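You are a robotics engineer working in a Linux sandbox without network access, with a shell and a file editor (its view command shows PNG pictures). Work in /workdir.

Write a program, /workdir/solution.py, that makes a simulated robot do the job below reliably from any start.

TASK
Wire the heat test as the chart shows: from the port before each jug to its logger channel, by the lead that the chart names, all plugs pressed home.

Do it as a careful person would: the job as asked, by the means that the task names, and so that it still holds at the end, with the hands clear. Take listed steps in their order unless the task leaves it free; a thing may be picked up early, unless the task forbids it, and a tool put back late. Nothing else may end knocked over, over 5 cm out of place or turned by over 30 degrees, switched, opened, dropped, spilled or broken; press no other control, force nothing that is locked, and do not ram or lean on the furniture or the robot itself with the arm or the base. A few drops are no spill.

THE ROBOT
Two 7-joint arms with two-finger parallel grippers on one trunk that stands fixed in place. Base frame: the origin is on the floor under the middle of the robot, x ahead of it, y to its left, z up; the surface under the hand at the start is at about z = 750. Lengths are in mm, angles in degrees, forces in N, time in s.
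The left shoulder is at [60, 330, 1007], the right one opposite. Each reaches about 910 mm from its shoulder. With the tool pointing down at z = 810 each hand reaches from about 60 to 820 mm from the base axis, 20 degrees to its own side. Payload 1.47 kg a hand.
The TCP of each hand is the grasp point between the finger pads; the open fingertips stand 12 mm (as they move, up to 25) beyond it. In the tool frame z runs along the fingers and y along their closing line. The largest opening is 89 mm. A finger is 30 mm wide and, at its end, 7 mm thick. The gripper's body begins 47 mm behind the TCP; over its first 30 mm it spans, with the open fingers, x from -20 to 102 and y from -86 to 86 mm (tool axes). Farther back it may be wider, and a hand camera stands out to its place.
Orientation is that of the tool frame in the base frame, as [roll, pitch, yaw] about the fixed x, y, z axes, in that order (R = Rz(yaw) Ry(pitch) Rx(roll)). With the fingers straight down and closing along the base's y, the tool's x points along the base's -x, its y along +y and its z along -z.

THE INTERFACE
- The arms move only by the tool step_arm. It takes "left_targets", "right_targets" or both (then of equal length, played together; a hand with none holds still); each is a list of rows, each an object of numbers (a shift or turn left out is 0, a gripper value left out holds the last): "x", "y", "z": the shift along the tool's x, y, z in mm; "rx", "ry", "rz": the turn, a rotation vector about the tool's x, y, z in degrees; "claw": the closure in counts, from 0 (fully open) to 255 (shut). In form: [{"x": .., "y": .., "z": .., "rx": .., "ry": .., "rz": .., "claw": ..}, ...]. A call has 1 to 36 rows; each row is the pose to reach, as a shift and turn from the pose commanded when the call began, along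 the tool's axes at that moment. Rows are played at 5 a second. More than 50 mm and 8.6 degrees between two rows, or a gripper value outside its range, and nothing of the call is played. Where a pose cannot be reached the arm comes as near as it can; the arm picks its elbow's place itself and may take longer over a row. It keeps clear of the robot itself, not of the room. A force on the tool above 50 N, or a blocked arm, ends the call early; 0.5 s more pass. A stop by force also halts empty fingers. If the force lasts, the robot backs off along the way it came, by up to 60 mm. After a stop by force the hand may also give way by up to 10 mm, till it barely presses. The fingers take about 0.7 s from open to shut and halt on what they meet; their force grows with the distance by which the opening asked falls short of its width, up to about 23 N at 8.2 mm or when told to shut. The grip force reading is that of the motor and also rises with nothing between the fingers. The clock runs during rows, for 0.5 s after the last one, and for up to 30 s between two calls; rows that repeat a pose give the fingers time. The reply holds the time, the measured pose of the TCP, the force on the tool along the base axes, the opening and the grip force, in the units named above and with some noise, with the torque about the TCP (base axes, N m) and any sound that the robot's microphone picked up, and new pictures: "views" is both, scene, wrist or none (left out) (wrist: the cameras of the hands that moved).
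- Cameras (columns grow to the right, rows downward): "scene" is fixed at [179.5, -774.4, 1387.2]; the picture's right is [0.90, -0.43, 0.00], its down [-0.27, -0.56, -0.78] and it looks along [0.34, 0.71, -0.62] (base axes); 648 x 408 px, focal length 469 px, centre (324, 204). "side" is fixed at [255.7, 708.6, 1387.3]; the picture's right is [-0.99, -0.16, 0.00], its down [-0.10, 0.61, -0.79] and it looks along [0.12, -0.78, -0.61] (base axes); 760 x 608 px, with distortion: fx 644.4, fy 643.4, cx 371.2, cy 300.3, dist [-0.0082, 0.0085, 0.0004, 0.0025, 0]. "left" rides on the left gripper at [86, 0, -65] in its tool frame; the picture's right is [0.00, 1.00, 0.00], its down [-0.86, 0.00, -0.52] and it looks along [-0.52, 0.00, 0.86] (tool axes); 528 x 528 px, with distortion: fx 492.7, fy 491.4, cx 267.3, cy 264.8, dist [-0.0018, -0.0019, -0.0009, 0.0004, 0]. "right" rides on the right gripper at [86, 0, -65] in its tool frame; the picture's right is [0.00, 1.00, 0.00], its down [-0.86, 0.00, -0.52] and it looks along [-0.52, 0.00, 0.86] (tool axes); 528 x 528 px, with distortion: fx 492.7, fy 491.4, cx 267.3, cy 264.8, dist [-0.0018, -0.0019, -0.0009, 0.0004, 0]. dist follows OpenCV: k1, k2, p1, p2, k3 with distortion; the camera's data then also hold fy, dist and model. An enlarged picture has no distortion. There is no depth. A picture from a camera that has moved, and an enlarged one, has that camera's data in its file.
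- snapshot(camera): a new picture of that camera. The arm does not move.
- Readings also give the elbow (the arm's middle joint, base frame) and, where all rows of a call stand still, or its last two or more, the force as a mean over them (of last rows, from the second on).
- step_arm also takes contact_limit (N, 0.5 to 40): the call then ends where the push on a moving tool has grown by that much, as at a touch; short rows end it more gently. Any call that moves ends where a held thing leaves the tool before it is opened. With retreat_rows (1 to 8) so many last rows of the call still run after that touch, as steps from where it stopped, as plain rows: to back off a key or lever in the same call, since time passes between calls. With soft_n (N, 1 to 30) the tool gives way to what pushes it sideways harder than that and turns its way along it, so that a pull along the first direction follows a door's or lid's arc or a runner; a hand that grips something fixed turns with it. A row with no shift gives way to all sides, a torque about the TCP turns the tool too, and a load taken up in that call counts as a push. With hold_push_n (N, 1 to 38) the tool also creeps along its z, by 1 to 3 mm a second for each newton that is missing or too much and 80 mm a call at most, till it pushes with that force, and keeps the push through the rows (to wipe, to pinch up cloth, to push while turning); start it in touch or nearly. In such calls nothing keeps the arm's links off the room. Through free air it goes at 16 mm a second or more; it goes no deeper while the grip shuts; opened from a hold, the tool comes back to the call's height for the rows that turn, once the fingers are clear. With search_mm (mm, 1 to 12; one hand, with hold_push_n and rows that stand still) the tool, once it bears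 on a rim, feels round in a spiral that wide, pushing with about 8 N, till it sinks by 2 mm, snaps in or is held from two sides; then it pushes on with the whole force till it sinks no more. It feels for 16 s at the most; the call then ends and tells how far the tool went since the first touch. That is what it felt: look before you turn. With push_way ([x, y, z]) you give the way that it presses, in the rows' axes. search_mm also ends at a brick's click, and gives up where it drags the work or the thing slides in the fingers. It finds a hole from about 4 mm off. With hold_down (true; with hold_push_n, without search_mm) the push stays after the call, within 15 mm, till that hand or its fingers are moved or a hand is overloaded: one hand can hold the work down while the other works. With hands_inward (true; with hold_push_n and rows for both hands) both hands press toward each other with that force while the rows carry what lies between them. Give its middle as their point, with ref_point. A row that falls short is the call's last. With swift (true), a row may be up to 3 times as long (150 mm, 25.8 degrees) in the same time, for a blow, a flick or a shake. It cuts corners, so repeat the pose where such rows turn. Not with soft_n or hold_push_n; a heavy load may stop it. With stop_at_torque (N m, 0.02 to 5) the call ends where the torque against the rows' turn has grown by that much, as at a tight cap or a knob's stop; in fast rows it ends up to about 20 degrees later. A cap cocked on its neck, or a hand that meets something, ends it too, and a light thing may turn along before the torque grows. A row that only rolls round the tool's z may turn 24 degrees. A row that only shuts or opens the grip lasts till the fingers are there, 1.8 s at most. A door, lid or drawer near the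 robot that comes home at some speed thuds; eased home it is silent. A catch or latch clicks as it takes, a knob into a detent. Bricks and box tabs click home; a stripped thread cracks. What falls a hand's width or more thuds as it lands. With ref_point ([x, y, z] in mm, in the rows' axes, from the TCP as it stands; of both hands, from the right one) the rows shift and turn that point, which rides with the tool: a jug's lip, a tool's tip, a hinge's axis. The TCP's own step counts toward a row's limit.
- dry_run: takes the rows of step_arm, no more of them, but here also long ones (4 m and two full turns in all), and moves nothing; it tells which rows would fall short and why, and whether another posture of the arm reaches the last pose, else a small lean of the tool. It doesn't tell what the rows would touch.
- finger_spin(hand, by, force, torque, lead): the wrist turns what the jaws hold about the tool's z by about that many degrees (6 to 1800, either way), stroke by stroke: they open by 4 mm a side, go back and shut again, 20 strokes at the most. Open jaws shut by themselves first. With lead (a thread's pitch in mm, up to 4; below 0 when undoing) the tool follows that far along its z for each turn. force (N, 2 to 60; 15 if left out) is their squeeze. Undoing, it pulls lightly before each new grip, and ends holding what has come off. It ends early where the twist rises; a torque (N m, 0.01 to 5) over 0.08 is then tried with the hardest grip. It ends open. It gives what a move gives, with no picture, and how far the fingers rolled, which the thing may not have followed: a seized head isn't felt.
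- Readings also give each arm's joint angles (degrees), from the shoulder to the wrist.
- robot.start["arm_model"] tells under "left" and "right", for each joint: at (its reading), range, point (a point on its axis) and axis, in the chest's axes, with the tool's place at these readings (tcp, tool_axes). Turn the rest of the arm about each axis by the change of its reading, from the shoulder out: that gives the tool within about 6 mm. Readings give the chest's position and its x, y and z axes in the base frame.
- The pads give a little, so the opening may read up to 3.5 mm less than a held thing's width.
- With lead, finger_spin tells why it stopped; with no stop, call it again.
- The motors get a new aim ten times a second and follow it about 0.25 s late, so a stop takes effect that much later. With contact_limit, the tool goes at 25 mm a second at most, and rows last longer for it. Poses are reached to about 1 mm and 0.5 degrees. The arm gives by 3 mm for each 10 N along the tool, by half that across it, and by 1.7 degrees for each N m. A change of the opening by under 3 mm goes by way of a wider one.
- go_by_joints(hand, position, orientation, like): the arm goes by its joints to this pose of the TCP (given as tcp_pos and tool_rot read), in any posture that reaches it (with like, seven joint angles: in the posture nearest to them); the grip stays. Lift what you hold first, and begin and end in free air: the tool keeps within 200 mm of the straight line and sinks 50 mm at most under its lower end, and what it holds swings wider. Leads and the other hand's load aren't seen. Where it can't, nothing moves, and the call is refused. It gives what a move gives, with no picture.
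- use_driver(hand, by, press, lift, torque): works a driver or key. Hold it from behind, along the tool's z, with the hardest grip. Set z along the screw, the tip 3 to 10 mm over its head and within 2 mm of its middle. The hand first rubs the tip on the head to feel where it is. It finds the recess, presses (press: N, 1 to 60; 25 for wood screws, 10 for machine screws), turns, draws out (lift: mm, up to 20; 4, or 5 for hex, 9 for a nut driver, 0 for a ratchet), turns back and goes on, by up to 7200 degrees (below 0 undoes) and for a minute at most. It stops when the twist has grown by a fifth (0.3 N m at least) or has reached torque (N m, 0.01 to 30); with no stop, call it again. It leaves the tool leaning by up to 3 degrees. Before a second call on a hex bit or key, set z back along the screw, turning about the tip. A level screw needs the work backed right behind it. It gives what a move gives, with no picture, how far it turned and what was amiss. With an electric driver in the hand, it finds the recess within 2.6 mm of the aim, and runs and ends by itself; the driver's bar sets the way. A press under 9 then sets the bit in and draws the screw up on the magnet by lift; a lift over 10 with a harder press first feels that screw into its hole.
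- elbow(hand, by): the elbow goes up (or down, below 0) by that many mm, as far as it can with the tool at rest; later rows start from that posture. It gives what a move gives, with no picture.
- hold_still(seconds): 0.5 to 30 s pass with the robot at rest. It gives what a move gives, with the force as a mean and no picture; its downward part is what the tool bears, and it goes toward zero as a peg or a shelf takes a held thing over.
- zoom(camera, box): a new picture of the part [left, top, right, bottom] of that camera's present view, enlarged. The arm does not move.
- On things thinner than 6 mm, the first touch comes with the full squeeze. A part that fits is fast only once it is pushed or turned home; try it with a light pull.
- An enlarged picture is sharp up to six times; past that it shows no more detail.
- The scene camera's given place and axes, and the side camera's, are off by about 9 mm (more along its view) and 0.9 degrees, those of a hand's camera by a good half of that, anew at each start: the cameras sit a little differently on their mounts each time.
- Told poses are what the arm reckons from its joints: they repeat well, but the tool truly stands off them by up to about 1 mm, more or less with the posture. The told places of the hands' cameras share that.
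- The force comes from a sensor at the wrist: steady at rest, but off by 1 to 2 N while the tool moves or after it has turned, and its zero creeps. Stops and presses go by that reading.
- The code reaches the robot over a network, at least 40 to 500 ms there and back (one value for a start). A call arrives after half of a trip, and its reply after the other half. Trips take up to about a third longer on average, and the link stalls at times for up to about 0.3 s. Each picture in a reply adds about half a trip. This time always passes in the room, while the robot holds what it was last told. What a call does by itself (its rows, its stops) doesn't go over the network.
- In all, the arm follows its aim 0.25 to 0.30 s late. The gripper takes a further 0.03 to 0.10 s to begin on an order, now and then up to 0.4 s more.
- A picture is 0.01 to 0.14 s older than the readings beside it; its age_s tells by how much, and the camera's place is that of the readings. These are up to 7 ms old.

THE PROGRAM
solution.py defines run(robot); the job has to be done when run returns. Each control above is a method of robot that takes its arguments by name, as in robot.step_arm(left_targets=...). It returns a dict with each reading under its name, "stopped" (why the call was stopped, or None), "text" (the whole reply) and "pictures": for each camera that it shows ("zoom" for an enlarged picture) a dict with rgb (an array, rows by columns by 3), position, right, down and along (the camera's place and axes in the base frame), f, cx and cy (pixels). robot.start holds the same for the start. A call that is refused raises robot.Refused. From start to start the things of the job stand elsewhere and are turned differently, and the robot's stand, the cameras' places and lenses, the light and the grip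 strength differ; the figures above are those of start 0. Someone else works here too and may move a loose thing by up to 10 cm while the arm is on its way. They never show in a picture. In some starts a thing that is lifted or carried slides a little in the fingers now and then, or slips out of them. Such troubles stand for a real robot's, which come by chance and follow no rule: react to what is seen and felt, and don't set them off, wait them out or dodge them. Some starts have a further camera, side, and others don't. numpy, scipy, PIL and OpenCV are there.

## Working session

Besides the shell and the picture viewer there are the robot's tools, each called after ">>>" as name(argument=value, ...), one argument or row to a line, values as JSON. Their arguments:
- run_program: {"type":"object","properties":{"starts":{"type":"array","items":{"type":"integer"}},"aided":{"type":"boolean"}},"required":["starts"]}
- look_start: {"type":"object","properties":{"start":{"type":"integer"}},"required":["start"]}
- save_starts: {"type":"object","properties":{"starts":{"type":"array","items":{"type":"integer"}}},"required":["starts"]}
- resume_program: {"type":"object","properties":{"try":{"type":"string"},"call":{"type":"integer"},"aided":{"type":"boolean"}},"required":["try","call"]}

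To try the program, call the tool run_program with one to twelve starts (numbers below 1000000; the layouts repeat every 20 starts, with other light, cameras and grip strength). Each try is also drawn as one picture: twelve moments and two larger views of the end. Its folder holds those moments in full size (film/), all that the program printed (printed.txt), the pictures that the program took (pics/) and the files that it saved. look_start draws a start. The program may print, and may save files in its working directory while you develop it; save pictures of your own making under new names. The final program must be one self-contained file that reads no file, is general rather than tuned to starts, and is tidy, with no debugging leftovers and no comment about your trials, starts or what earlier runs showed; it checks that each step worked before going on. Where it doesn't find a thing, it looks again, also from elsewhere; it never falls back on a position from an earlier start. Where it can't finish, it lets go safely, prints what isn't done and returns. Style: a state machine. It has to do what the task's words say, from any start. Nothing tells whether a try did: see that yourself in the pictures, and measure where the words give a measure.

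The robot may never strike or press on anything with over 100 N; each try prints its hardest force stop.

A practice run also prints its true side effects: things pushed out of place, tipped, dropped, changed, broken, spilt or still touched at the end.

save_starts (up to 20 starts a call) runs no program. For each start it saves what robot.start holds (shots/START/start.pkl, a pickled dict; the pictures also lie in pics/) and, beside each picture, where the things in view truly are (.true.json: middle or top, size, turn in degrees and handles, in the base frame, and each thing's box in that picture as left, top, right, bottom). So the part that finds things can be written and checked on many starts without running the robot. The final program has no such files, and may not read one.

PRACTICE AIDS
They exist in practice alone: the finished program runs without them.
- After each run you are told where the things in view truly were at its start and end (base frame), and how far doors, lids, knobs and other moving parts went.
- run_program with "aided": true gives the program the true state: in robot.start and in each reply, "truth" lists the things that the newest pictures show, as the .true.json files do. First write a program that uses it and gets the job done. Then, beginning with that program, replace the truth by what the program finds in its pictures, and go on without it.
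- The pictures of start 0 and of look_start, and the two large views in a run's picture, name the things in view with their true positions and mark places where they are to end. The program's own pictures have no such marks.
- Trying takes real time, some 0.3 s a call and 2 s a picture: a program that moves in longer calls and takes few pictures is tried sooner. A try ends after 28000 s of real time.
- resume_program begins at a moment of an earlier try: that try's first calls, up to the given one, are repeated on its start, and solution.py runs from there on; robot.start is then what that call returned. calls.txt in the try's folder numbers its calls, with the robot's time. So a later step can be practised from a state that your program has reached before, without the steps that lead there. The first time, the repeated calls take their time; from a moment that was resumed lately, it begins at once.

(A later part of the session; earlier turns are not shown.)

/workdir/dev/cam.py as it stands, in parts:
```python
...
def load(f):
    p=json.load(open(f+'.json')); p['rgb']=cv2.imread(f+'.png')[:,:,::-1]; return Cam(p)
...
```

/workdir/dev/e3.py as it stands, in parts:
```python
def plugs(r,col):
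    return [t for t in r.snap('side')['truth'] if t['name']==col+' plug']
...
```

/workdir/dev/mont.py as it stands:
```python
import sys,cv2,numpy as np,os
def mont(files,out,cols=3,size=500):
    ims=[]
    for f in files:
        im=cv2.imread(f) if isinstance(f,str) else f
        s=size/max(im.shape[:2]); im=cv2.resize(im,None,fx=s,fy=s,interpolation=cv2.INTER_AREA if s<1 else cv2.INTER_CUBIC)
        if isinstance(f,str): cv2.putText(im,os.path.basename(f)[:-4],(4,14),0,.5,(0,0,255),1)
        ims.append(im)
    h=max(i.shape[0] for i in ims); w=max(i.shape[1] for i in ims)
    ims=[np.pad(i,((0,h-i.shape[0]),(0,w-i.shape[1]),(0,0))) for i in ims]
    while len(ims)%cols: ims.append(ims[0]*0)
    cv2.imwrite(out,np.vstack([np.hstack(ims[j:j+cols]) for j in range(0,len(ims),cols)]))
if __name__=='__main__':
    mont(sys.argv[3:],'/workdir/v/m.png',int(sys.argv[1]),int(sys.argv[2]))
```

>>> run_program(
  starts=[0],
  aided=true,
)

```text
start 0: the program ran to its end; ended at 101 s after 57 calls; force stops 0; side effects: none; picture: runs/004_start0/film.png
truly, at the start (base frame, mm): yellow lead middle [246.0, -57.0, 753.0]; yellow plug middle [233.0, 228.0, 757.0], turned 3.0 degrees; yellow plug middle [254.0, -342.0, 757.0], turned -178.0 degrees; white lead middle [291.0, -81.0, 753.0]; white plug middle [286.0, 204.0, 757.0], turned 1.0 degrees; white plug middle [292.0, -366.0, 757.0], turned -180.0 degrees; orange lead middle [332.0, -62.0, 753.0]; orange plug middle [330.0, 223.0, 757.0], turned 1.0 degrees; orange plug middle [330.0, -347.0, 757.0], turned 179.0 degrees; purple lead middle [375.0, 1.0, 753.0]; purple plug middle [371.0, 286.0, 757.0], turned 1.0 degrees; purple plug middle [374.0, -284.0, 757.0], turned 180.0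 degrees
truly, at the end (base frame, mm): yellow lead middle [246.0, -57.0, 753.0]; yellow plug middle [233.0, 228.0, 757.0], turned 3.0 degrees; yellow plug middle [254.0, -342.0, 757.0], turned -178.0 degrees; white lead middle [291.0, -81.0, 753.0]; white plug middle [286.0, 204.0, 757.0], turned 1.0 degrees; white plug middle [292.0, -366.0, 757.0], turned -180.0 degrees; orange lead middle [332.0, -62.0, 753.0]; orange plug middle [330.0, 223.0, 757.0], turned 1.0 degrees; orange plug middle [330.0, -347.0, 757.0], turned 179.0 degrees; purple lead middle [436.0, -65.0, 792.0]; purple plug middle [467.0, -85.0, 819.0], turned -16.0 degrees; purple plug middle [398.0, -265.0, 758.0], turned 179.0 degrees; wiring chart middle [841.0, -95.0, 926.0], turned -89.0 degrees
 []
16 -25.6 [-4.8, -1.0, 9.4] [0.19, -0.39, 0.36] []
17 -26.9 [-3.4, -1.7, 9.3] [0.16, -0.47, 0.37] []
18 -29.6 [-4.6, -0.3, 9.4] [0.21, -0.42, 0.38] ['heard: snap']
[{'name': 'purple plug', 'centre': [467.0, -85.0, 810.0], 'size': [15.0, 15.0, 70.0], 'yaw': -16.0, 'tilt': 0, 'foot_top_z': [775.0, 845.0]}, {'name': 'purple plug', 'centre': [398.0, -265.0, 758.0], 'size': [15.0, 15.0, 70.0], 'yaw': 178.0, 'tilt': 90, 'foot_top_z': [749.0, 766.0]}]
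0 -29.6 [-2.3, -2.4, 6.0] []
1 -29.6 [-1.6, -2.9, 4.2] []
2 -29.6 [-1.0, -3.1, 2.6] []
3 -29.5 [-0.2, -3.1, 0.8] []
4 -29.5 [0.0, -3.2, -0.7] []
5 -29.4 [-1.9, -2.0, -4.1] []
6 -29.3 [-3.4, -1.5, -5.9] []
7 -28.6 [-1.8, -2.8, -8.7] []
8 -26.7 [-1.6, -2.6, -8.5] []
9 -26.4 [-4.1, -1.6, -8.8] []
10 -25.4 [-1.7, -0.6, -7.8] []
11 -24.5 [-2.1, -1.9, -8.3] []
out 86.8 [447.3, -75.1, 872.6] [-179.7, 45.3, 155.2] F [-3.4, -1.7, 0.4] w 14.7 23.4 [-56.1, -46.4, 112.2, 126.3, 102.1, 8.1, 132.6] | ['heard: pop']
[{'name': 'purple plug', 'centre': [467.0, -84.0, 848.0], 'size': [15.0, 15.0, 70.0], 'yaw': -16.0, 'tilt': 1, 'foot_top_z': [813.0, 883.0]}, {'name': 'purple plug', 'centre': [396.0, -265.0, 758.0], 'size': [15.0, 15.0, 70.0], 'yaw': -3.0, 'tilt': 90, 'foot_top_z': [749.0, 766.0]}]
STOPPED stopped in row 10 (left hand): it sank and bears again, or is held from two sides; the commanded pose is now the measured one
search 94.7 [448.4, -75.8, 842.6] [-179.5, 47.3, 155.1] F [-4.0, -1.6, 0.1] w 14.7 22.9 [-56.4, -55.7, 112.3, 124.5, 119.1, 12.4, 122.7] | ['stopped in row 10 (left hand): it sank and bears again, or is held from two sides; the commanded pose is now the measured one']
-21.7 [{'name': 'purple plug', 'centre': [468.0, -85.0, 819.0], 'size': [15.0, 15.0, 70.0], 'yaw': -16.0, 'tilt': 1, 'foot_top_z': [784.0, 854.0]}, {'name': 'purple plug', 'centre': [398.0, -265.0, 758.0], 'size': [15.0, 15.0, 70.0], 'yaw': 179.0, 'tilt': 90, 'foot_top_z': [750.0, 766.0]}]
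open 96.7 [448.4, -75.8, 842.7] [-179.5, 47.3, 155.1] F [-3.5, -1.7, 0.4] w 22.8 0.1 [-56.4, -55.7, 112.3, 124.5, 119.1, 12.4, 122.7] | []
away 99.4 [397.6, -52.5, 899.1] [-179.4, 47.3, 155.1] F [-3.1, -1.6, 0.5] w 22.8 0.0 [-42.3, -36.9, 106.5, 134.9, 105.4, -0.9, 127.9] | []
[{'name': 'purple plug', 'centre': [467.0, -85.0, 819.0], 'size': [15.0, 15.0, 70.0], 'yaw': -16.0, 'tilt': 1, 'foot_top_z': [784.0, 854.0]}, {'name': 'purple plug', 'centre': [398.0, -265.0, 758.0], 'size': [15.0, 15.0, 70.0], 'yaw': 179.0, 'tilt': 90, 'foot_top_z': [750.0, 766.0]}]
```

```bash
cd /workdir; head -33 runs/004_start0/printed.txt | cut -c1-230; cd runs/004_start0/pics; python3 ../../../dev/mont.py 3 520 $(ls *left.png | grep -v ^000 | head -1) $(ls *zoom.png)
```

```text
rest 2.8 [375.8, 111.3, 1106.2] [180.0, 0.1, -180.0] F [-0.1, 0.0, -0.2] w 88.8 0.1 [51.6, -18.4, -13.7, 112.1, -4.4, 85.8, -141.1] | []
rest 5.6 [375.8, 111.3, 1106.2] [180.0, 0.1, -180.0] F [-0.1, -0.2, 0.0] w 88.8 0.1 [51.6, -18.4, -13.7, 112.1, -4.4, 85.8, -141.1] | []
rest 8.5 [375.8, 111.3, 1106.1] [180.0, 0.1, -180.0] F [0.0, 0.0, 0.0] w 88.8 0.1 [51.6, -18.4, -13.7, 112.1, -4.4, 85.8, -141.1] | ['heard: rip, rip']
rest 11.3 [375.8, 111.3, 1106.2] [180.0, 0.1, -180.0] F [-0.1, 0.0, 0.0] w 88.8 0.1 [51.6, -18.4, -13.7, 112.1, -4.4, 85.8, -141.1] | ['heard: rip']
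rest 14.2 [375.8, 111.3, 1106.2] [180.0, 0.1, -180.0] F [-0.1, -0.1, 0.1] w 88.8 0.2 [51.6, -18.4, -13.7, 112.1, -4.4, 85.8, -141.1] | []
pre 20.7 [371.2, 261.7, 879.0] [-179.9, -45.1, 90.7] F [3.2, 1.8, -0.8] w 88.8 0.0 [-54.5, -45.3, 87.3, 140.9, 5.1, 64.4, 110.0] | []
above 22.5 [370.9, 262.1, 789.3] [180.0, -44.9, 91.2] F [2.8, 1.8, -0.7] w 29.7 0.2 [-67.8, -47.9, 106.4, 142.2, 12.0, 52.7, 114.1] | []
STOPPED stopped in row 15 (left hand): the force on the tool changed by as much as was asked; the commanded pose now lies on the row's line, as far along as the tool got
touch 26.3 [372.3, 261.5, 778.2] [-179.9, -44.8, 91.2] F [0.1, -0.2, 0.2] w 29.7 0.1 [-69.8, -48.7, 108.9, 141.8, 13.2, 51.3, 114.2] | ["stopped in row 15 (left hand): the force on the tool changed by as much as was asked; the com
grip 27.6 [372.3, 261.5, 778.4] [180.0, -44.8, 91.2] F [0.4, 0.2, 1.1] w 14.7 22.1 [-69.7, -48.7, 108.8, 141.8, 13.1, 51.4, 114.2] | []
lift 29.9 [371.0, 221.7, 909.3] [-180.0, -45.0, 90.8] F [0.2, 0.3, -0.7] w 14.7 22.7 [-52.7, -45.5, 86.2, 133.6, 5.1, 72.9, 110.8] | []
carry 34.0 [447.9, -74.5, 913.0] [179.6, 45.2, 154.7] F [-3.4, -1.5, 0.2] w 14.7 22.5 [-50.5, -43.5, 104.7, 129.3, 84.3, 9.7, 146.9] | []
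hover 35.9 [447.5, -76.2, 867.9] [-179.7, 44.6, 155.1] F [-3.2, -1.7, 0.1] w 14.7 22.8 [-56.8, -46.6, 112.8, 126.1, 101.3, 8.6, 133.4] | []
[{'name': 'purple plug', 'centre': [466.0, -85.0, 843.0], 'size': [15.0, 15.0, 70.0], 'yaw': -17.0, 'tilt': 1, 'foot_top_z': [808.0, 878.0]}, {'name': 'purple plug', 'centre': [395.0, -265.0, 758.0], 'size': [15.0, 15.0, 70.0], 'y
0 2.5 [-3.2, -1.8, 0.4] [0.26, -0.32, 0.38] []
1 0.5 [-3.4, -1.8, 0.2] [0.26, -0.35, 0.4] []
2 -1.9 [-3.4, -1.6, 0.2] [0.24, -0.34, 0.37] []
3 -3.1 [-1.6, -2.2, 2.1] [0.22, -0.46, 0.39] []
4 -6.2 [-0.6, -2.7, -0.7] [0.22, -0.46, 0.39] []
5 -7.6 [-3.0, -1.5, 0.1] [0.23, -0.38, 0.37] []
6 -9.5 [-3.0, -1.5, 0.3] [0.24, -0.32, 0.36] []
7 -10.8 [-1.1, -2.3, 2.2] [0.19, -0.5, 0.38] []
8 -12.7 [-3.2, -1.3, 4.4] [0.22, -0.41, 0.37] []
9 -14.6 [-3.0, -1.7, 3.2] [0.23, -0.39, 0.38] []
10 -16.6 [-3.4, -1.6, 3.4] [0.22, -0.39, 0.38] []
11 -18.1 [-3.6, -1.6, 4.4] [0.24, -0.35, 0.38] []
12 -18.5 [-4.5, -1.2, 6.3] [0.22, -0.38, 0.37] []
13 -19.5 [-5.2, -0.8, 8.7] [0.21, -0.4, 0.37] []
14 -20.2 [-5.4, -0.6, 10.9] [0.19, -0.39, 0.36] []
15 -20.9 [-4.5, -1.2, 12.2] [0.16, -0.5, 0.38] []
16 -25.6 [-4.8, -1.0, 9.4] [0.19, -0.39, 0.36] []
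17 -26.9 [-3.4, -1.7, 9.3] [0.16, -0.47, 0.37] []
18 -29.6 [-4.6, -0.3, 9.4] [0.21, -0.42, 0.38] ['heard: snap']
```

View /workdir/v/m.png

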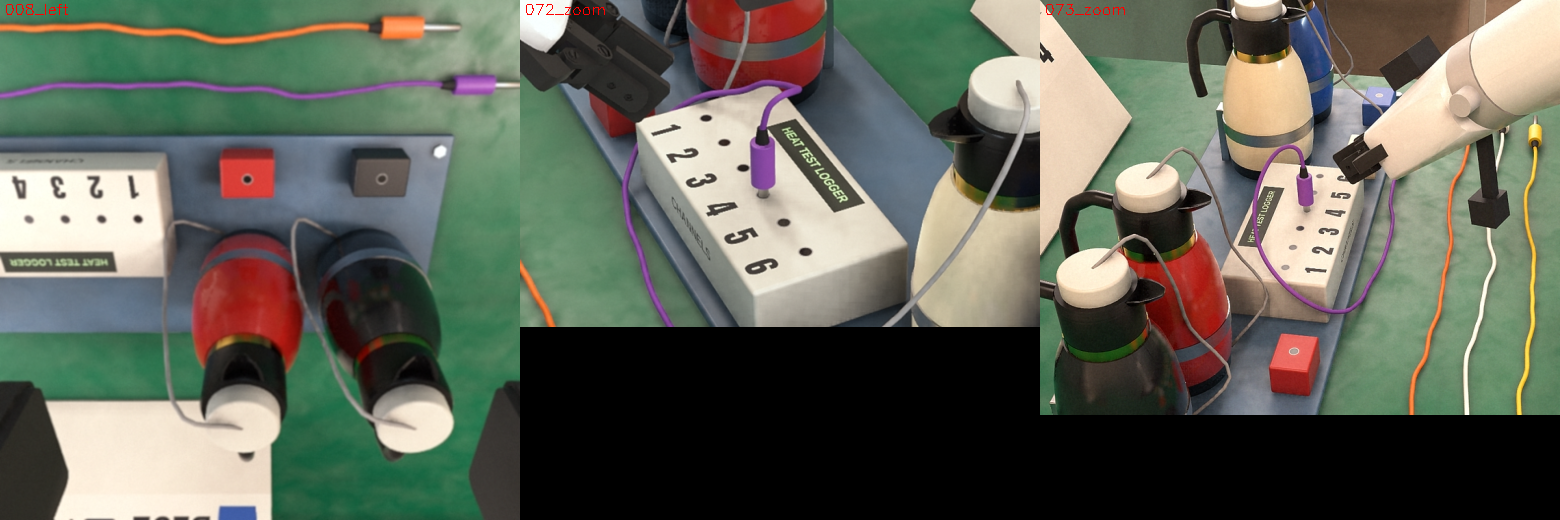

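```bash
cd /workdir; mkdir -p parts; cat > parts/10_geometry.py <<'EOF'
"""Wire the heat test as its chart shows.

The hand cameras find the board (which also calibrates them), read the chart and find the plugs.
A lying plug is taken with the hand leaning 45 degrees toward its cable; leaning 45 degrees the
other way, the same grip holds it upright over its socket, where it is pressed in till it snaps.
Lengths are in mm, angles in degrees, forces in N.
"""
import itertools
from dataclasses import dataclass

import cv2
import numpy as np
from scipy import ndimage
from scipy.optimize import least_squares, linear_sum_assignment
from scipy.spatial.transform import Rotation

X, Y, Z = np.eye(3)
SIDE = {"left": 1, "right": -1}
OTHER = {"left": "right", "right": "left"}
TABLE_Z = 750.0
TOOL_DOWN = np.diag([-1.0, 1.0, -1.0])

# The board's frame has its origin on the table under the middle of the row of channels.
CHANNELS = np.array([[0.0, 75.0 - 30.0 * i, 55.0] for i in range(6)])
PORTS = np.array([[-28.0, y, 39.0] for y in (275.0, 165.0, -165.0, -275.0)])
SOCKETS = np.vstack([CHANNELS, PORTS])
SOCKET_RADIUS = 3.6


# ---------------------------------------------------------------- geometry and cameras

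def unit(v):
    v = np.asarray(v, float)
    return v / np.linalg.norm(v, axis=-1, keepdims=True)


def turn(axis, degrees):
    return Rotation.from_rotvec(np.asarray(axis) * degrees, degrees=True).as_matrix()


def turn_between(a, b):
    """Rotation vector that takes orientation a to b, in a's axes."""
    return Rotation.from_matrix(a.T @ b).as_rotvec(degrees=True)


def angle_between(a, b):
    return float(np.degrees(np.arccos(np.clip(unit(a) @ unit(b), -1, 1))))


def sample(image, uv):
    """Interpolated values of an image at pixel places of any shape."""
    flat = np.asarray(uv, np.float32).reshape(-1, 2)
    padded = np.pad(flat, ((0, -len(flat) % 1024), (0, 0))).reshape(-1, 1024, 2)
    values = cv2.remap(image, padded, None, cv2.INTER_LINEAR, borderMode=cv2.BORDER_REPLICATE)
    return values.reshape(-1, *image.shape[2:])[:len(flat)].reshape(*uv.shape[:-1], *image.shape[2:])


class View:
    """A picture with its camera. mount is the camera's shift and turn from its told place."""

    def __init__(self, picture, hand, mount):
        self.rgb = np.ascontiguousarray(picture["rgb"], np.float32)
        self.hand = hand
        self.told_place = np.array(picture["position"], float)
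        axes = np.c_[picture["right"], picture["down"], picture["along"]]
        self.told_axes = Rotation.from_matrix(axes).as_matrix()
        self.focal = np.array([picture["f"], picture.get("fy", picture["f"])], float)
        self.centre = np.array([picture["cx"], picture["cy"]], float) - 0.5
        self.distortion = np.array(picture.get("dist", np.zeros(5)), float)
        self.remount(mount)

    def remount(self, mount):
        self.place = self.told_place + self.told_axes @ mount[:3]
        self.axes = self.told_axes @ turn(mount[3:], 1)

    def project(self, points):
        local = (np.asarray(points) - self.place) @ self.axes
        flat = np.clip(local[..., :2] / np.maximum(local[..., 2:], 1.0), -2, 2)
        x, y = flat[..., 0], flat[..., 1]
        k1, k2, p1, p2, k3 = self.distortion
        r2 = x * x + y * y
        gain = 1 + r2 * (k1 + r2 * (k2 + r2 * k3)) + 2 * (p1 * y + p2 * x)
        return np.stack([x * gain + p2 * r2, y * gain + p1 * r2], -1) * self.focal + self.centre

    def rays(self, uv):
        flat = (np.asarray(uv, float) - self.centre) / self.focal
        ideal = cv2.undistortPoints(flat.reshape(-1, 1, 2), np.eye(3), self.distortion)[:, 0]
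        return unit(np.c_[ideal, np.ones(len(ideal))] @ self.axes.T).reshape(*flat.shape[:-1], 3)

    def inside(self, uv, margin=2):
        size = np.array(self.rgb.shape[1::-1])
        return ((uv >= margin) & (uv <= size - 1 - margin)).all(-1)

    def colours(self, points):
        """The colours seen toward these points, and which of the points are in the picture."""
        uv = self.project(points)
        return sample(self.rgb, uv), self.inside(uv)


def level_grid(xs, ys, z):
    gx, gy = np.meshgrid(xs, ys, indexing="ij")
    return np.dstack([gx, gy, np.full(gx.shape, float(z))])


EOF
cat > parts/20_board.py <<'EOF'
# ---------------------------------------------------------------- the board

@dataclass
class Board:
    origin: np.ndarray
    yaw: float

    def to_base(self, points):
        return np.asarray(points, float) @ turn(Z, self.yaw).T + self.origin

    def from_base(self, points):
        return (np.asarray(points, float) - self.origin) @ turn(Z, self.yaw)


def ring_score(image, per_mm):
    """How well the edges round each pixel of a plan view make a socket's rim, up to 1."""
    smooth = cv2.GaussianBlur(image, (0, 0), 0.35 * per_mm)
    gx, gy = (cv2.Sobel(smooth, cv2.CV_32F, *way) * per_mm / 8 for way in ((1, 0), (0, 1)))
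    strength = (gx * gx + gy * gy).sum(2) + 30
    reach = np.arange(-5 * per_mm, 5 * per_mm + 1) / per_mm
    spot = reach[None, :] + 1j * reach[:, None]
    ring = np.exp(-0.5 * ((abs(spot) - SOCKET_RADIUS) / 0.5) ** 2)
    kernel = ring / ring.sum() * np.exp(2j * np.angle(spot))
    return (cv2.filter2D((gx * gx - gy * gy).sum(2) / strength, -1, kernel.real)
            + cv2.filter2D((2 * gx * gy).sum(2) / strength, -1, kernel.imag))


def find_board(views):
    """The board's rough place from the pattern of its ten sockets, or None."""
    xs, ys = np.arange(300.0, 780.0), np.arange(-650.0, 650.0)
    rims = {}
    for height in np.unique(SOCKETS[:, 2]):
        best = np.zeros((len(xs), len(ys)), np.float32)
        for view in views:
            plan, seen = view.colours(level_grid(xs, ys, TABLE_Z + height))
            best = np.maximum(best, ring_score(plan, 1) * seen)
        best = cv2.dilate(np.clip((best - 0.5) / 0.35, 0, 1), np.ones((11, 11)))
        rims[height] = cv2.GaussianBlur(best, (0, 0), 3)
    top, board = 4.0, None
    for yaw in np.arange(-24.0, 24.1, 1.0):
        total = 0
        for x, y, height in SOCKETS @ turn(Z, yaw).T:
            shift = np.array([[1, 0, -y], [0, 1, -x]])
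            total = total + cv2.warpAffine(rims[round(height)], shift, (len(ys), len(xs)))
        _, score, _, (j, i) = cv2.minMaxLoc(total)
        if score > top:
            top, board = score, Board(np.array([xs[i], ys[j], TABLE_Z]), yaw)
    return board


def find_socket(view, place, reach):
    """The pixel of the socket within reach of this place, or None."""
    per_mm = 4
    span = np.arange(-(reach + 5) * per_mm, (reach + 5) * per_mm + 1) / per_mm
    grid = level_grid(place[0] + span, place[1] + span, place[2])
    plan, seen = view.colours(grid)
    whole = ndimage.minimum_filter(seen, 10 * per_mm + 1, mode="constant")
    score = ring_score(plan, per_mm) * whole
    _, top, _, (j, i) = cv2.minMaxLoc(score)
    if top < 0.7:
        return None
    near = np.s_[i - 5:i + 6, j - 5:j + 6]
    weight = np.maximum(score[near] - 0.95 * top, 0)
    return view.project(np.tensordot(weight, grid[near], 2) / weight.sum())


def calibrate(views, board):
    """Fit the board's place and both cameras' mounts to the sockets seen.

    Returns the board, the mounts, and for each hand how often it saw each socket where it fits.
    """
    def unpack(p):
        mounts = {"left": p[4:10], "right": p[10:16]}
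        for view in views:
            view.remount(mounts[view.hand])
        return Board(p[:3], p[3]), mounts

    def misses(p):
        sockets = unpack(p)[0].to_base(SOCKETS)
        return np.array([(view.project(sockets[k]) - uv) / view.focal
                         * np.linalg.norm(sockets[k] - view.place) for view, k, uv in sightings])

    start = fit = np.r_[board.origin, board.yaw, np.zeros(12)]
    spread = np.r_[50, 50, 2, 10, np.tile([4, 4, 6, 0.5, 0.5, 0.5], 2)]
    for reach in (14, 6, 3):
        sockets = unpack(fit)[0].to_base(SOCKETS)
        sightings = [(view, k, uv) for view in views for k, place in enumerate(sockets)
                     if (uv := find_socket(view, place, reach)) is not None]
        fit = least_squares(lambda p: np.r_[misses(p).ravel(), 0.6 * (p - start) / spread],
                            fit, loss="soft_l1", f_scale=0.7).x
    counts = {hand: np.zeros(len(SOCKETS), int) for hand in SIDE}
    for (view, k, _), miss in zip(sightings, misses(fit)):
        counts[view.hand][k] += np.linalg.norm(miss) < 1.5
    return *unpack(fit), counts


EOF
cat > /tmp/a.py <<'EOF'
exec(open('parts/10_geometry.py').read()+open('parts/20_board.py').read())
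import pickle,time
np.set_printoptions(precision=1,suppress=True,linewidth=170)
for i in range(20):
    s=pickle.load(open(f'shots/{i}/start.pkl','rb'));t=time.time()
    V=[View(s['pictures'][h],h,np.zeros(6)) for h in SIDE]
    b=find_board(V)
    if b is None: print(i,None);continue
    b2,m,c=calibrate(V,b)
    print(i,b.origin,b.yaw,b2.origin,round(b2.yaw,1),c['left'],c['right'],round(time.time()-t,1))
EOF
python3 /tmp/a.py
```

```text
0 [472. -67. 750.] 1.0 [469.9 -67.8 751.6] 0.0 [1 1 1 1 0 0 1 1 0 0] [0 0 0 1 1 1 0 0 1 1] 2.2
1 [617.  29. 750.] 0.0 [618.6  31.3 749.3] 0.1 [1 1 0 0 0 0 1 1 0 0] [1 1 1 1 1 1 0 0 1 1] 2.0
2 [528. -18. 750.] 0.0 [524.1 -16.6 750.7] 0.1 [1 1 1 1 1 0 1 1 0 0] [0 0 0 0 0 0 0 0 0 0] 1.9
3 [ 562. -115.  750.] 1.0 [ 563.5 -116.9  750.3] -0.3 [1 1 1 0 0 0 1 1 0 0] [0 0 0 0 0 0 0 0 1 1] 1.5
4 [570. -22. 750.] -1.0 [567.8 -22.5 750.2] 0.2 [1 1 1 1 1 1 1 1 0 0] [0 0 1 1 1 1 0 0 1 1] 1.5
5 [468. -17. 750.] 0.0 [467.5 -17.1 749.4] -0.3 [0 0 0 0 0 0 1 1 0 0] [0 0 0 0 1 1 0 0 1 1] 1.8
6 [516. -70. 750.] 0.0 [517.3 -70.3 749.3] 0.3 [1 1 0 0 0 0 1 1 0 0] [0 0 1 1 1 1 0 0 1 1] 1.5
7 [468.  84. 750.] 0.0 [467.7  84.8 750.5] 0.1 [1 1 1 1 0 0 1 1 0 0] [0 1 1 1 1 1 0 0 1 1] 1.5
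8 [470. -20. 750.] -1.0 [471.2 -19.  750.2] -0.2 [1 1 1 1 0 0 1 1 0 0] [0 1 1 1 1 1 0 0 1 1] 2.0
9 [469.  32. 750.] 0.0 [468.2  31.3 750.6] 0.1 [1 1 1 1 0 0 1 1 0 0] [0 0 0 0 1 1 0 0 1 1] 1.7
10 [614. -71. 750.] -1.0 [613.5 -72.5 750.6] -0.0 [1 1 0 0 0 0 1 1 0 0] [1 1 1 1 1 1 0 0 1 1] 2.0
11 [616. -18. 750.] 0.0 [615.4 -16.5 750. ] 0.2 [1 1 1 0 0 0 1 1 0 0] [0 1 1 1 1 1 0 0 1 1] 1.6
12 [516.  79. 750.] 0.0 [517.1  79.  749.5] 0.3 [1 1 1 1 1 1 0 1 0 0] [0 1 1 1 1 1 0 0 1 1] 1.7
13 [563.  36. 750.] -1.0 [560.3  36.8 750. ] 0.0 [1 1 1 1 1 1 1 1 0 0] [0 0 0 0 1 1 0 0 1 1] 1.9
14 [615. -15. 750.] 2.0 [615.9 -15.  749.3] 0.6 [1 0 0 0 0 0 1 1 0 0] [0 1 1 1 1 1 0 0 1 1] 2.0
15 [521.  80. 750.] 2.0 [525.1  82.1 749.7] -0.2 [1 1 1 1 1 1 1 1 0 0] [0 0 0 0 1 1 0 0 1 1] 1.8
16 [620. -21. 750.] 2.0 [618.5 -20.  750.8] 0.4 [1 1 1 1 1 1 0 1 0 0] [0 0 0 1 1 1 0 0 1 1] 1.5
17 [ 465. -124.  750.] 0.0 [ 464.1 -125.4  749.9] -0.1 [1 1 0 0 0 0 1 1 0 0] [0 0 0 0 0 0 0 0 1 1] 1.7
18 [570. -77. 750.] -2.0 [570.5 -75.5 749.5] -0.4 [1 1 1 1 1 0 1 1 0 0] [1 1 1 1 1 1 0 0 1 1] 2.1
19 [561. -20. 750.] 1.0 [564.2 -20.1 749.9] 0.1 [1 1 1 1 1 1 1 1 0 0] [0 0 0 1 1 1 0 0 1 1] 1.9
```

```bash
cd /workdir; cat > parts/50_rig.py <<'EOF'
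# ---------------------------------------------------------------- moving and looking

CAMERA_IN_TOOL = np.array([86.0, 0.0, -65.0])
CAMERA_LEAN = 31.2


@dataclass
class Pose:
    place: np.ndarray
    axes: np.ndarray

    def shifted(self, by):
        return Pose(self.place + by, self.axes)

    def to_base(self, points):
        return np.asarray(points) @ self.axes.T + self.place

    def from_base(self, points):
        return (np.asarray(points) - self.place) @ self.axes

    def steps_to(self, goal, mm, degrees):
        shift, spin = goal.place - self.place, turn_between(self.axes, goal.axes)
        count = max(1, int(np.ceil(max(np.linalg.norm(shift) / mm, np.linalg.norm(spin) / degrees))))
        return [Pose(self.place + shift * k / count, self.axes @ turn(spin, k / count))
                for k in range(1, count + 1)]

    def row_to(self, goal):
        values = np.r_[self.from_base(goal.place), turn_between(self.axes, goal.axes)]
        return dict(zip(("x", "y", "z", "rx", "ry", "rz"), values.tolist()))

    def near(self, other, mm, degrees):
        return (np.linalg.norm(self.place - other.place) < mm
                and np.linalg.norm(turn_between(self.axes, other.axes)) < degrees)


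def camera_pose(target, distance, heading, slant):
    """The tool's pose whose camera looks at target along heading, slant degrees off straight down."""
    axes = turn(Z, heading) @ turn(Y, CAMERA_LEAN - slant) @ TOOL_DOWN
    along = turn(Z, heading) @ turn(Y, -slant) @ -Z
    return Pose(np.asarray(target) - distance * along - axes @ CAMERA_IN_TOOL, axes)


class ArmModel:
    """An arm's kinematics, to choose postures with room in all joints."""

    def __init__(self, start, hand):
        model, chest = start["arm_model"][hand], np.array(start["chest position"])
        self.side = SIDE[hand]
        self.zero, self.limits = np.array(model["at"]), np.array(model["range"])
        self.points, self.axes = np.array(model["point"]) + chest, unit(model["axis"])
        self.tool = Pose(np.array(model["tcp"]) + chest,
                         Rotation.from_matrix(np.array(model["tool_axes"]).T).as_matrix())

    def forward(self, joints):
        """For rows of joint angles: tool places, tool axes, and the joints' points and axes."""
        spin, shift = np.tile(np.eye(3), (len(joints), 1, 1)), np.zeros((len(joints), 3))
        points, axes = [], []
        for point, axis, angles in zip(self.points, self.axes, (joints - self.zero).T):
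            points.append(spin @ point + shift)
            axes.append(spin @ axis)
            spin = spin @ turn(angles[:, None] * axis, 1)
            shift = points[-1] - spin @ point
        return spin @ self.tool.place + shift, spin @ self.tool.axes, np.stack(points, 1), np.stack(axes, 1)

    def solve(self, pose, joints, rounds=40, margin=10):
        """Bring rows of joint angles to a pose; also tells which of them got there."""
        for _ in range(rounds):
            place, axes, points, hinges = self.forward(joints)
            error = np.c_[(pose.place - place) / 300,
                          Rotation.from_matrix(pose.axes @ axes.transpose(0, 2, 1)).as_rotvec()]
            effect = np.concatenate([np.cross(hinges, place[:, None] - points) / 300, hinges], 2)
            normal = effect.transpose(0, 2, 1) @ effect + 1e-3 * np.eye(6)
            step = (effect @ np.linalg.solve(normal, error[..., None]))[..., 0]
            step /= np.maximum(1, abs(step).max(1) / 0.4)[:, None]
            joints = np.clip(joints + np.degrees(step), self.limits[:, 0] + margin, self.limits[:, 1] - margin)
        return joints, np.linalg.norm(error, axis=1) < 0.01


class Rig:
    """The robot's calls in terms of base-frame poses; keeps the newest readings and sounds."""

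    def __init__(self, robot):
        self.robot, self.reading = robot, robot.start
        self.mounts = {hand: np.zeros(6) for hand in SIDE}
        self.arms = {hand: ArmModel(robot.start, hand) for hand in SIDE}
        self.sounds = []

    def note(self, reply):
        self.reading = reply
        for line in reply["text"].splitlines():
            if line.startswith("heard:"):
                self.sounds += [word.strip() for word in line[6:].split(",")]
        return reply

    def pose(self, hand):
        axes = Rotation.from_euler("xyz", self.reading[f"{hand}_tool_rot"], degrees=True).as_matrix()
        return Pose(np.array(self.reading[f"{hand}_tcp_pos"], float), axes)

    def force(self, hand):
        return np.array(self.reading[f"{hand}_contact_force"], float)

    def width(self, hand):
        return self.reading[f"{hand}_width"]

    def joints(self, hand):
        return np.array(self.reading[f"{hand}_joint angles"], float)

    def play(self, hand, rows, **options):
        return self.note(self.robot.step_arm(**{f"{hand}_targets": rows}, **options))

    def move(self, hand, *goals, step=40.0, claw=None, settle=0, **options):
        """Go along straight lines through these poses; tells whether the last was reached."""
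        path = [self.pose(hand)]
        for goal in goals:
            path += path[-1].steps_to(goal, step, 7.5)
        path = path[1:] + path[-1:] * settle
        for first in range(0, len(path), 22):
            here = self.pose(hand)
            if not here.near(path[first], 49, 8.5):
                return False
            rows = [here.row_to(pose) for pose in path[first:first + 22]]
            if claw is not None:
                rows[0]["claw"] = claw
            if self.play(hand, rows, **options)["stopped"]:
                return False
        return self.pose(hand).near(goals[-1], 6, 3)

    def swing(self, hand, goal, like):
        """Go to a pose by the joints, into the posture nearest to like."""
        angles = Rotation.from_matrix(goal.axes).as_euler("xyz", degrees=True)
        try:
            reply = self.robot.go_by_joints(hand=hand, position=goal.place.tolist(),
                                            orientation=angles.tolist(), like=list(map(float, like)))
        except self.robot.Refused:
            return False
        return not self.note(reply)["stopped"] and self.pose(hand).near(goal, 6, 3)

    def look(self, hand):
        return View(self.robot.snapshot(camera=hand)["pictures"][hand], hand, self.mounts[hand])


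EOF
cat > dev/tap.py <<'EOF'
# ---- development tap: logs every call and keeps the pictures
import pickle as _pickle, time as _time
class Tap:
    def __init__(s,robot):
        s._r=robot; s.start=robot.start; s.Refused=robot.Refused; s.log=[]; s.n=0; s.tag=None; s.f=open('trace.txt','w'); s.last=robot.start; s.truth=None
    def __getattr__(s,name):
        fn=getattr(s._r,name)
        def call(**kw):
            s.n+=1
            h=kw.get('hand') or kw.get('camera') or ('left' if 'left_targets' in kw else 'right')
            try: r=fn(**kw)
            except s.Refused as e:
                print(s.n,name,h,'REFUSED',e,file=s.f,flush=True); raise
            opt={k:(len(v) if 'targets' in k else v) for k,v in kw.items() if k not in('hand','camera','position','orientation','like','push_way')}
            if 'left_tcp_pos' in r:
                s.last=r
                print(s.n,name,h,opt,'t',r['time'],r[h+'_tcp_pos'],r[h+'_tool_rot'],'F',r[h+'_contact_force'],'w',r[h+'_width'],'q',[round(a) for a in r[h+'_joint angles']],'e',[round(a) for a in r[h+'_elbow']],[t[:150] for t in r['text'].split('chest axes')[1].split('\n')[1:]] or '',file=s.f,flush=True)
            else: print(s.n,name,h,opt,r['text'][:200],'pic',len(s.log),file=s.f,flush=True)
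            if r.get('pictures'):
                s.truth=r.get('truth')
                pics={k:{**p,'rgb':cv2.imencode('.png',np.ascontiguousarray(p['rgb']))[1]} for k,p in r['pictures'].items()}
                s.log.append(dict(tag=s.tag,n=s.n,hand=h,pictures=pics,truth=r.get('truth'),reading={k:v for k,v in s.last.items() if k not in('pictures','text')}))
            return r
        return call
    def save(s,**extra): _pickle.dump((s.log,extra),open('log.pkl','wb'))
EOF
cat > dev/e4.py <<'EOF'
def run(robot):
    tap=Tap(robot); rig=Rig(tap)
    views=[View(robot.start['pictures'][h],h,np.zeros(6)) for h in SIDE]
    board=find_board(views)
    mid=board.to_base([0,0,55])
    LIKE=[-40,-35,70,120,5,70,110]
    rig.move('right',Pose(np.array([330,-450,1100.]),TOOL_DOWN))
    for h,sg in SIDE.items():
        tap.tag='chart'
        rig.move(h,camera_pose(board.to_base([370,0,160]),560,-8*sg,68),settle=1); rig.look(h)
        tap.tag='cal'
        rig.move(h,camera_pose(mid,320,20*sg,45),settle=2); views.append(rig.look(h))
        rig.move(h,camera_pose(mid,350,0,15),settle=2); views.append(rig.look(h))
        tap.tag='plugs'
        rig.swing(h,camera_pose(board.to_base([-160,290*sg,0]),400,-90*sg,-10),LIKE); rig.look(h)
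        rig.move(h,camera_pose(board.to_base([-160,290*sg,0]),400,-60*sg,20),settle=1); rig.look(h)
        tap.tag='cal'
        rig.move(h,camera_pose(mid+[0,60*sg,0],380,-75*sg,25),settle=2); views.append(rig.look(h))
        rig.move(h,camera_pose(mid+[0,40*sg,0],330,-30*sg,55),settle=2); views.append(rig.look(h))
        rig.move(h,camera_pose([330,450*sg,750],420,-80*sg,10))
    board,mounts,counts=calibrate(views,board)
    np.set_printoptions(precision=1,suppress=True,linewidth=170)
    print(board,mounts,counts)
    tap.save(board=(board.origin,board.yaw),mounts=mounts)
EOF
cat parts/*.py dev/tap.py dev/e4.py > solution.py
```

```text
(no output)
```

>>> run_program(
  starts=[1,7,17],
  aided=true,
)

```text
start 1: the program ran to its end; ended at 49 s after 31 calls; force stops 0; side effects: none; picture: runs/005_start1/film.png
truly, at the start (base frame, mm): yellow lead middle [405.0, 148.0, 753.0]; yellow plug middle [407.0, 432.0, 757.0], turned 178.0 degrees; yellow plug middle [416.0, -136.0, 758.0], turned -5.0 degrees; white lead middle [438.0, -6.0, 754.0]; white plug middle [515.0, 263.0, 757.0], turned 157.0 degrees; white plug middle [429.0, -286.0, 757.0], turned 1.0 degrees; orange lead middle [489.0, 116.0, 753.0]; orange plug middle [497.0, 401.0, 757.0], turned -2.0 degrees; orange plug middle [476.0, -169.0, 757.0], turned 177.0 degrees; purple lead middle [523.0, -11.0, 753.0]; purple plug middle [533.0, 274.0, 757.0], turned 177.0 degrees; purple plug middle [513.0, -295.0, 757.0], turned -2.0 degrees
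truly, at the end (base frame, mm): yellow lead middle [405.0, 148.0, 753.0]; yellow plug middle [407.0, 432.0, 757.0], turned 178.0 degrees; yellow plug middle [416.0, -136.0, 758.0], turned -5.0 degrees; white lead middle [438.0, -6.0, 754.0]; white plug middle [515.0, 263.0, 757.0], turned 157.0 degrees; white plug middle [429.0, -286.0, 757.0], turned 1.0 degrees; orange lead middle [489.0, 116.0, 753.0]; orange plug middle [497.0, 401.0, 757.0], turned -2.0 degrees; orange plug middle [476.0, -169.0, 757.0], turned 177.0 degrees; purple lead middle [523.0, -11.0, 753.0]; purple plug middle [533.0, 274.0, 757.0], turned 177.0 degrees; purple plug middle [513.0, -295.0, 757.0], turned -2.0 degrees
Board(origin=array([618.2,  30.3, 750.6]), yaw=np.float64(0.2017956622102841)) {'left': array([-2.5, -0.7, -6.4, -0.4, -0.5, -0.3]), 'right': array([ 2.7,  2.7, -3.2,  0.2,  0. , -0.1])} {'left': array([5, 5, 4, 4, 4, 3, 1, 5, 2, 0]), 'right': array([5, 5, 5, 5, 5, 5, 0, 3, 5, 1])}

start 7: the program ran to its end; ended at 55 s after 31 calls; force stops 0; side effects: none; picture: runs/005_start7/film.png
truly, at the start (base frame, mm): yellow lead middle [310.0, 211.0, 753.0]; yellow plug middle [347.0, 493.0, 757.0], turned -9.0 degrees; yellow plug middle [259.0, -70.0, 757.0], turned 172.0 degrees; white lead middle [311.0, 53.0, 754.0]; white plug middle [290.0, 333.0, 757.0], turned 15.0 degrees; white plug middle [297.0, -231.0, 757.0], turned -180.0 degrees; orange lead middle [332.0, 88.0, 753.0]; orange plug middle [302.0, 367.0, 758.0], turned -150.0 degrees; orange plug middle [332.0, -197.0, 757.0], turned 0.0 degrees; purple lead middle [378.0, 111.0, 753.0]; purple plug middle [373.0, 396.0, 757.0], turned 1.0 degrees; purple plug middle [377.0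, -174.0, 757.0], turned 180.0 degrees
truly, at the end (base frame, mm): yellow lead middle [310.0, 211.0, 753.0]; yellow plug middle [347.0, 493.0, 757.0], turned -9.0 degrees; yellow plug middle [259.0, -70.0, 757.0], turned 172.0 degrees; white lead middle [311.0, 53.0, 754.0]; white plug middle [290.0, 333.0, 757.0], turned 15.0 degrees; white plug middle [297.0, -231.0, 757.0], turned -180.0 degrees; orange lead middle [332.0, 88.0, 753.0]; orange plug middle [302.0, 367.0, 758.0], turned -150.0 degrees; orange plug middle [332.0, -197.0, 757.0], turned 0.0 degrees; purple lead middle [378.0, 111.0, 753.0]; purple plug middle [373.0, 396.0, 757.0], turned 1.0 degrees; purple plug middle [377.0, -174.0, 757.0], turned 180.0 degrees
Board(origin=array([467.5,  80.9, 749.9]), yaw=np.float64(-0.07887492337028769)) {'left': array([-2.7,  1.3, 12.9,  0.5, -0.4, -0.2]), 'right': array([-2.2,  2.6, -2. ,  0.5, -0.1,  0.3])} {'left': array([5, 5, 4, 4, 3, 3, 1, 5, 2, 0]), 'right': array([4, 5, 5, 5, 5, 5, 1, 3, 5, 1])}

start 17: the program ran to its end; ended at 50 s after 31 calls; force stops 0; side effects: none; picture: runs/005_start17/film.png
truly, at the start (base frame, mm): yellow lead middle [254.0, -48.0, 753.0]; yellow plug middle [241.0, 237.0, 757.0], turned 3.0 degrees; yellow plug middle [262.0, -332.0, 757.0], turned -178.0 degrees; white lead middle [288.0, -165.0, 753.0]; white plug middle [289.0, 120.0, 757.0], turned 0.0 degrees; white plug middle [283.0, -450.0, 757.0], turned 179.0 degrees; orange lead middle [339.0, -1.0, 753.0]; orange plug middle [344.0, 284.0, 757.0], turned -1.0 degrees; orange plug middle [329.0, -286.0, 757.0], turned 178.0 degrees; purple lead middle [353.0, -162.0, 753.0]; purple plug middle [372.0, 122.0, 757.0],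 turned -4.0 degrees; purple plug middle [329.0, -446.0, 757.0], turned 175.0 degrees; wiring chart middle [781.0, -130.0, 926.0], turned -92.0 degrees
truly, at the end (base frame, mm): yellow lead middle [254.0, -48.0, 753.0]; yellow plug middle [241.0, 237.0, 757.0], turned 3.0 degrees; yellow plug middle [262.0, -332.0, 757.0], turned -178.0 degrees; white lead middle [288.0, -165.0, 753.0]; white plug middle [289.0, 120.0, 757.0], turned 0.0 degrees; white plug middle [283.0, -450.0, 757.0], turned 179.0 degrees; orange lead middle [339.0, -1.0, 753.0]; orange plug middle [344.0, 284.0, 757.0], turned -1.0 degrees; orange plug middle [329.0, -286.0, 757.0], turned 178.0 degrees; purple lead middle [353.0, -162.0, 753.0]; purple plug middle [372.0, 122.0, 757.0], turned -4.0 degrees; purple plug middle [329.0, -446.0, 757.0], turned 175.0 degrees; brass guide bush middle [540.0, 560.0, 763.0], turned -90.0 degrees; brass guide bush middle [600.0, 560.0, 763.0], turned -90.0 degrees; grey spacer middle [520.0, 690.0, 772.0], turned -90.0 degrees
Board(origin=array([ 466.5, -119.7,  750.3]), yaw=np.float64(-0.12212863162150718)) {'left': array([ 6.1,  1.5, -7.9, -0.4, -0.1,  0.4]), 'right': array([ 5.5,  4.1,  9.9,  0.4,  0. , -0.3])} {'left': array([5, 5, 4, 4, 3, 3, 1, 5, 1, 0]), 'right': array([4, 4, 4, 4, 4, 4, 0, 3, 3, 1])}
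```

```bash
cd /workdir; grep -v snapshot runs/005_start17/trace.txt | cut -c1-220; python3 dev/mont.py 4 400 $(ls runs/005_start7/pics/*left.png | grep -v /000) $(ls runs/005_start1/pics/*left.png | sed -n 5p)
```

```text
1 step_arm right {'right_targets': 4} t 3.6 [329.3, -450.1, 1099.7] [-179.9, 0.3, -179.9] F [0.0, 0.0, 0.2] w 88.9 q [-63, -41, 25, 126, 16, 92, 137] e [10, -182, 1260] 
2 step_arm left {'left_targets': 7} t 5.7 [427.7, -67.6, 1119.6] [179.9, 36.6, 172.0] F [0.1, -0.3, -0.2] w 88.9 q [33, -8, 22, 111, -29, 53, -120] e [57, 308, 1304] 
4 step_arm left {'left_targets': 7} t 8.2 [345.1, -167.0, 988.2] [-179.7, 14.1, -160.0] F [-0.5, 0.7, 0.6] w 88.9 q [42, 20, 29, 91, -25, 72, -83] e [151, 216, 1267] ['heard: rip']
6 step_arm left {'left_targets': 7} t 10.7 [439.9, -124.0, 1056.7] [179.8, -16.3, -180.0] F [-0.4, 0.3, 0.8] w 88.9 q [32, 44, 31, 42, -8, 108, -124] e [245, 181, 1186] ['heard: rip, rip']
8 go_by_joints left {} t 16.7 [304.8, 74.4, 1038.0] [-179.9, -41.2, 89.8] F [-0.7, 0.8, 1.1] w 88.9 q [-46, -41, 84, 104, 5, 104, 118] e [-35, 159, 1231] 
10 step_arm left {'left_targets': 7} t 19.2 [272.4, 222.2, 1045.5] [-179.9, -11.0, 120.0] F [-0.6, 1.4, 1.0] w 88.9 q [-25, -54, 36, 136, 19, 98, 119] e [-120, 213, 1214] 
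12 step_arm left {'left_targets': 9} t 22.0 [444.1, 15.5, 1074.9] [179.7, -6.5, 105.0] F [-1.3, 0.8, 1.2] w 88.9 q [-77, -24, 101, 88, 18, 91, 130] e [80, 192, 1270] 
14 step_arm left {'left_targets': 10} t 25.2 [320.9, -1.3, 969.9] [-179.9, 23.8, 150.3] F [-0.4, 0.8, 1.3] w 88.9 q [-14, -53, 62, 143, 52, 52, 167] e [-140, 232, 1205] 
16 step_arm left {'left_targets': 12} t 28.7 [328.6, 466.5, 1071.4] [-179.9, -20.8, 100.1] F [-0.8, 0.8, 1.0] w 88.9 q [-24, -38, 9, 136, -15, 80, 86] e [-66, 265, 1269] 
17 step_arm right {'right_targets': 9} t 31.2 [427.2, -181.2, 1119.4] [-179.9, 36.9, -172.0] F [0.0, 0.1, -0.1] w 88.9 q [-46, -70, 42, 138, 56, 69, 152] e [-98, -118, 1144] 
19 step_arm right {'right_targets': 7} t 33.1 [375.7, -117.9, 1037.1] [178.6, 22.4, 170.0] F [-0.2, 0.0, -0.1] w 88.9 q [-52, -87, 50, 135, 61, 92, 176] e [-87, -76, 1057] 
21 step_arm right {'right_targets': 8} t 35.8 [438.7, -124.5, 1056.7] [-180.0, -16.2, -180.0] F [-0.1, -0.1, 0.0] w 88.9 q [-88, -51, 74, 93, 46, 116, 169] e [103, -110, 1203] 
23 go_by_joints right {} t 38.6 [304.9, -322.3, 1038.5] [-179.8, -41.0, -90.1] F [0.1, -0.2, -0.3] w 88.9 q [-29, -57, 46, 144, -4, 84, 91] e [-120, -188, 1196] 
25 step_arm right {'right_targets': 7} t 41.0 [272.6, -470.9, 1046.3] [179.8, -11.6, -120.0] F [-0.2, -0.2, -0.3] w 88.9 q [-44, -46, 15, 141, -1, 84, 86] e [-57, -196, 1246] 
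27 step_arm right {'right_targets': 9} t 43.9 [443.6, -262.5, 1076.1] [-179.7, -6.2, -105.1] F [0.0, -0.1, -0.3] w 88.9 q [-38, -22, 42, 114, 8, 84, 106] e [24, -258, 1294] 
29 step_arm right {'right_targets': 10} t 47.0 [321.0, -247.1, 969.2] [179.9, 23.8, -150.0] F [0.0, 0.0, 0.0] w 88.9 q [-24, -73, 29, 166, 46, 70, 128] e [-174, -197, 1135] 
31 step_arm right {'right_targets': 9} t 50.0 [327.7, -466.5, 1072.3] [180.0, -21.1, -99.9] F [-0.4, 0.0, 0.0] w 88.9 q [-37, -41, 18, 136, -9, 79, 79] e [-53, -224, 1262] 
```

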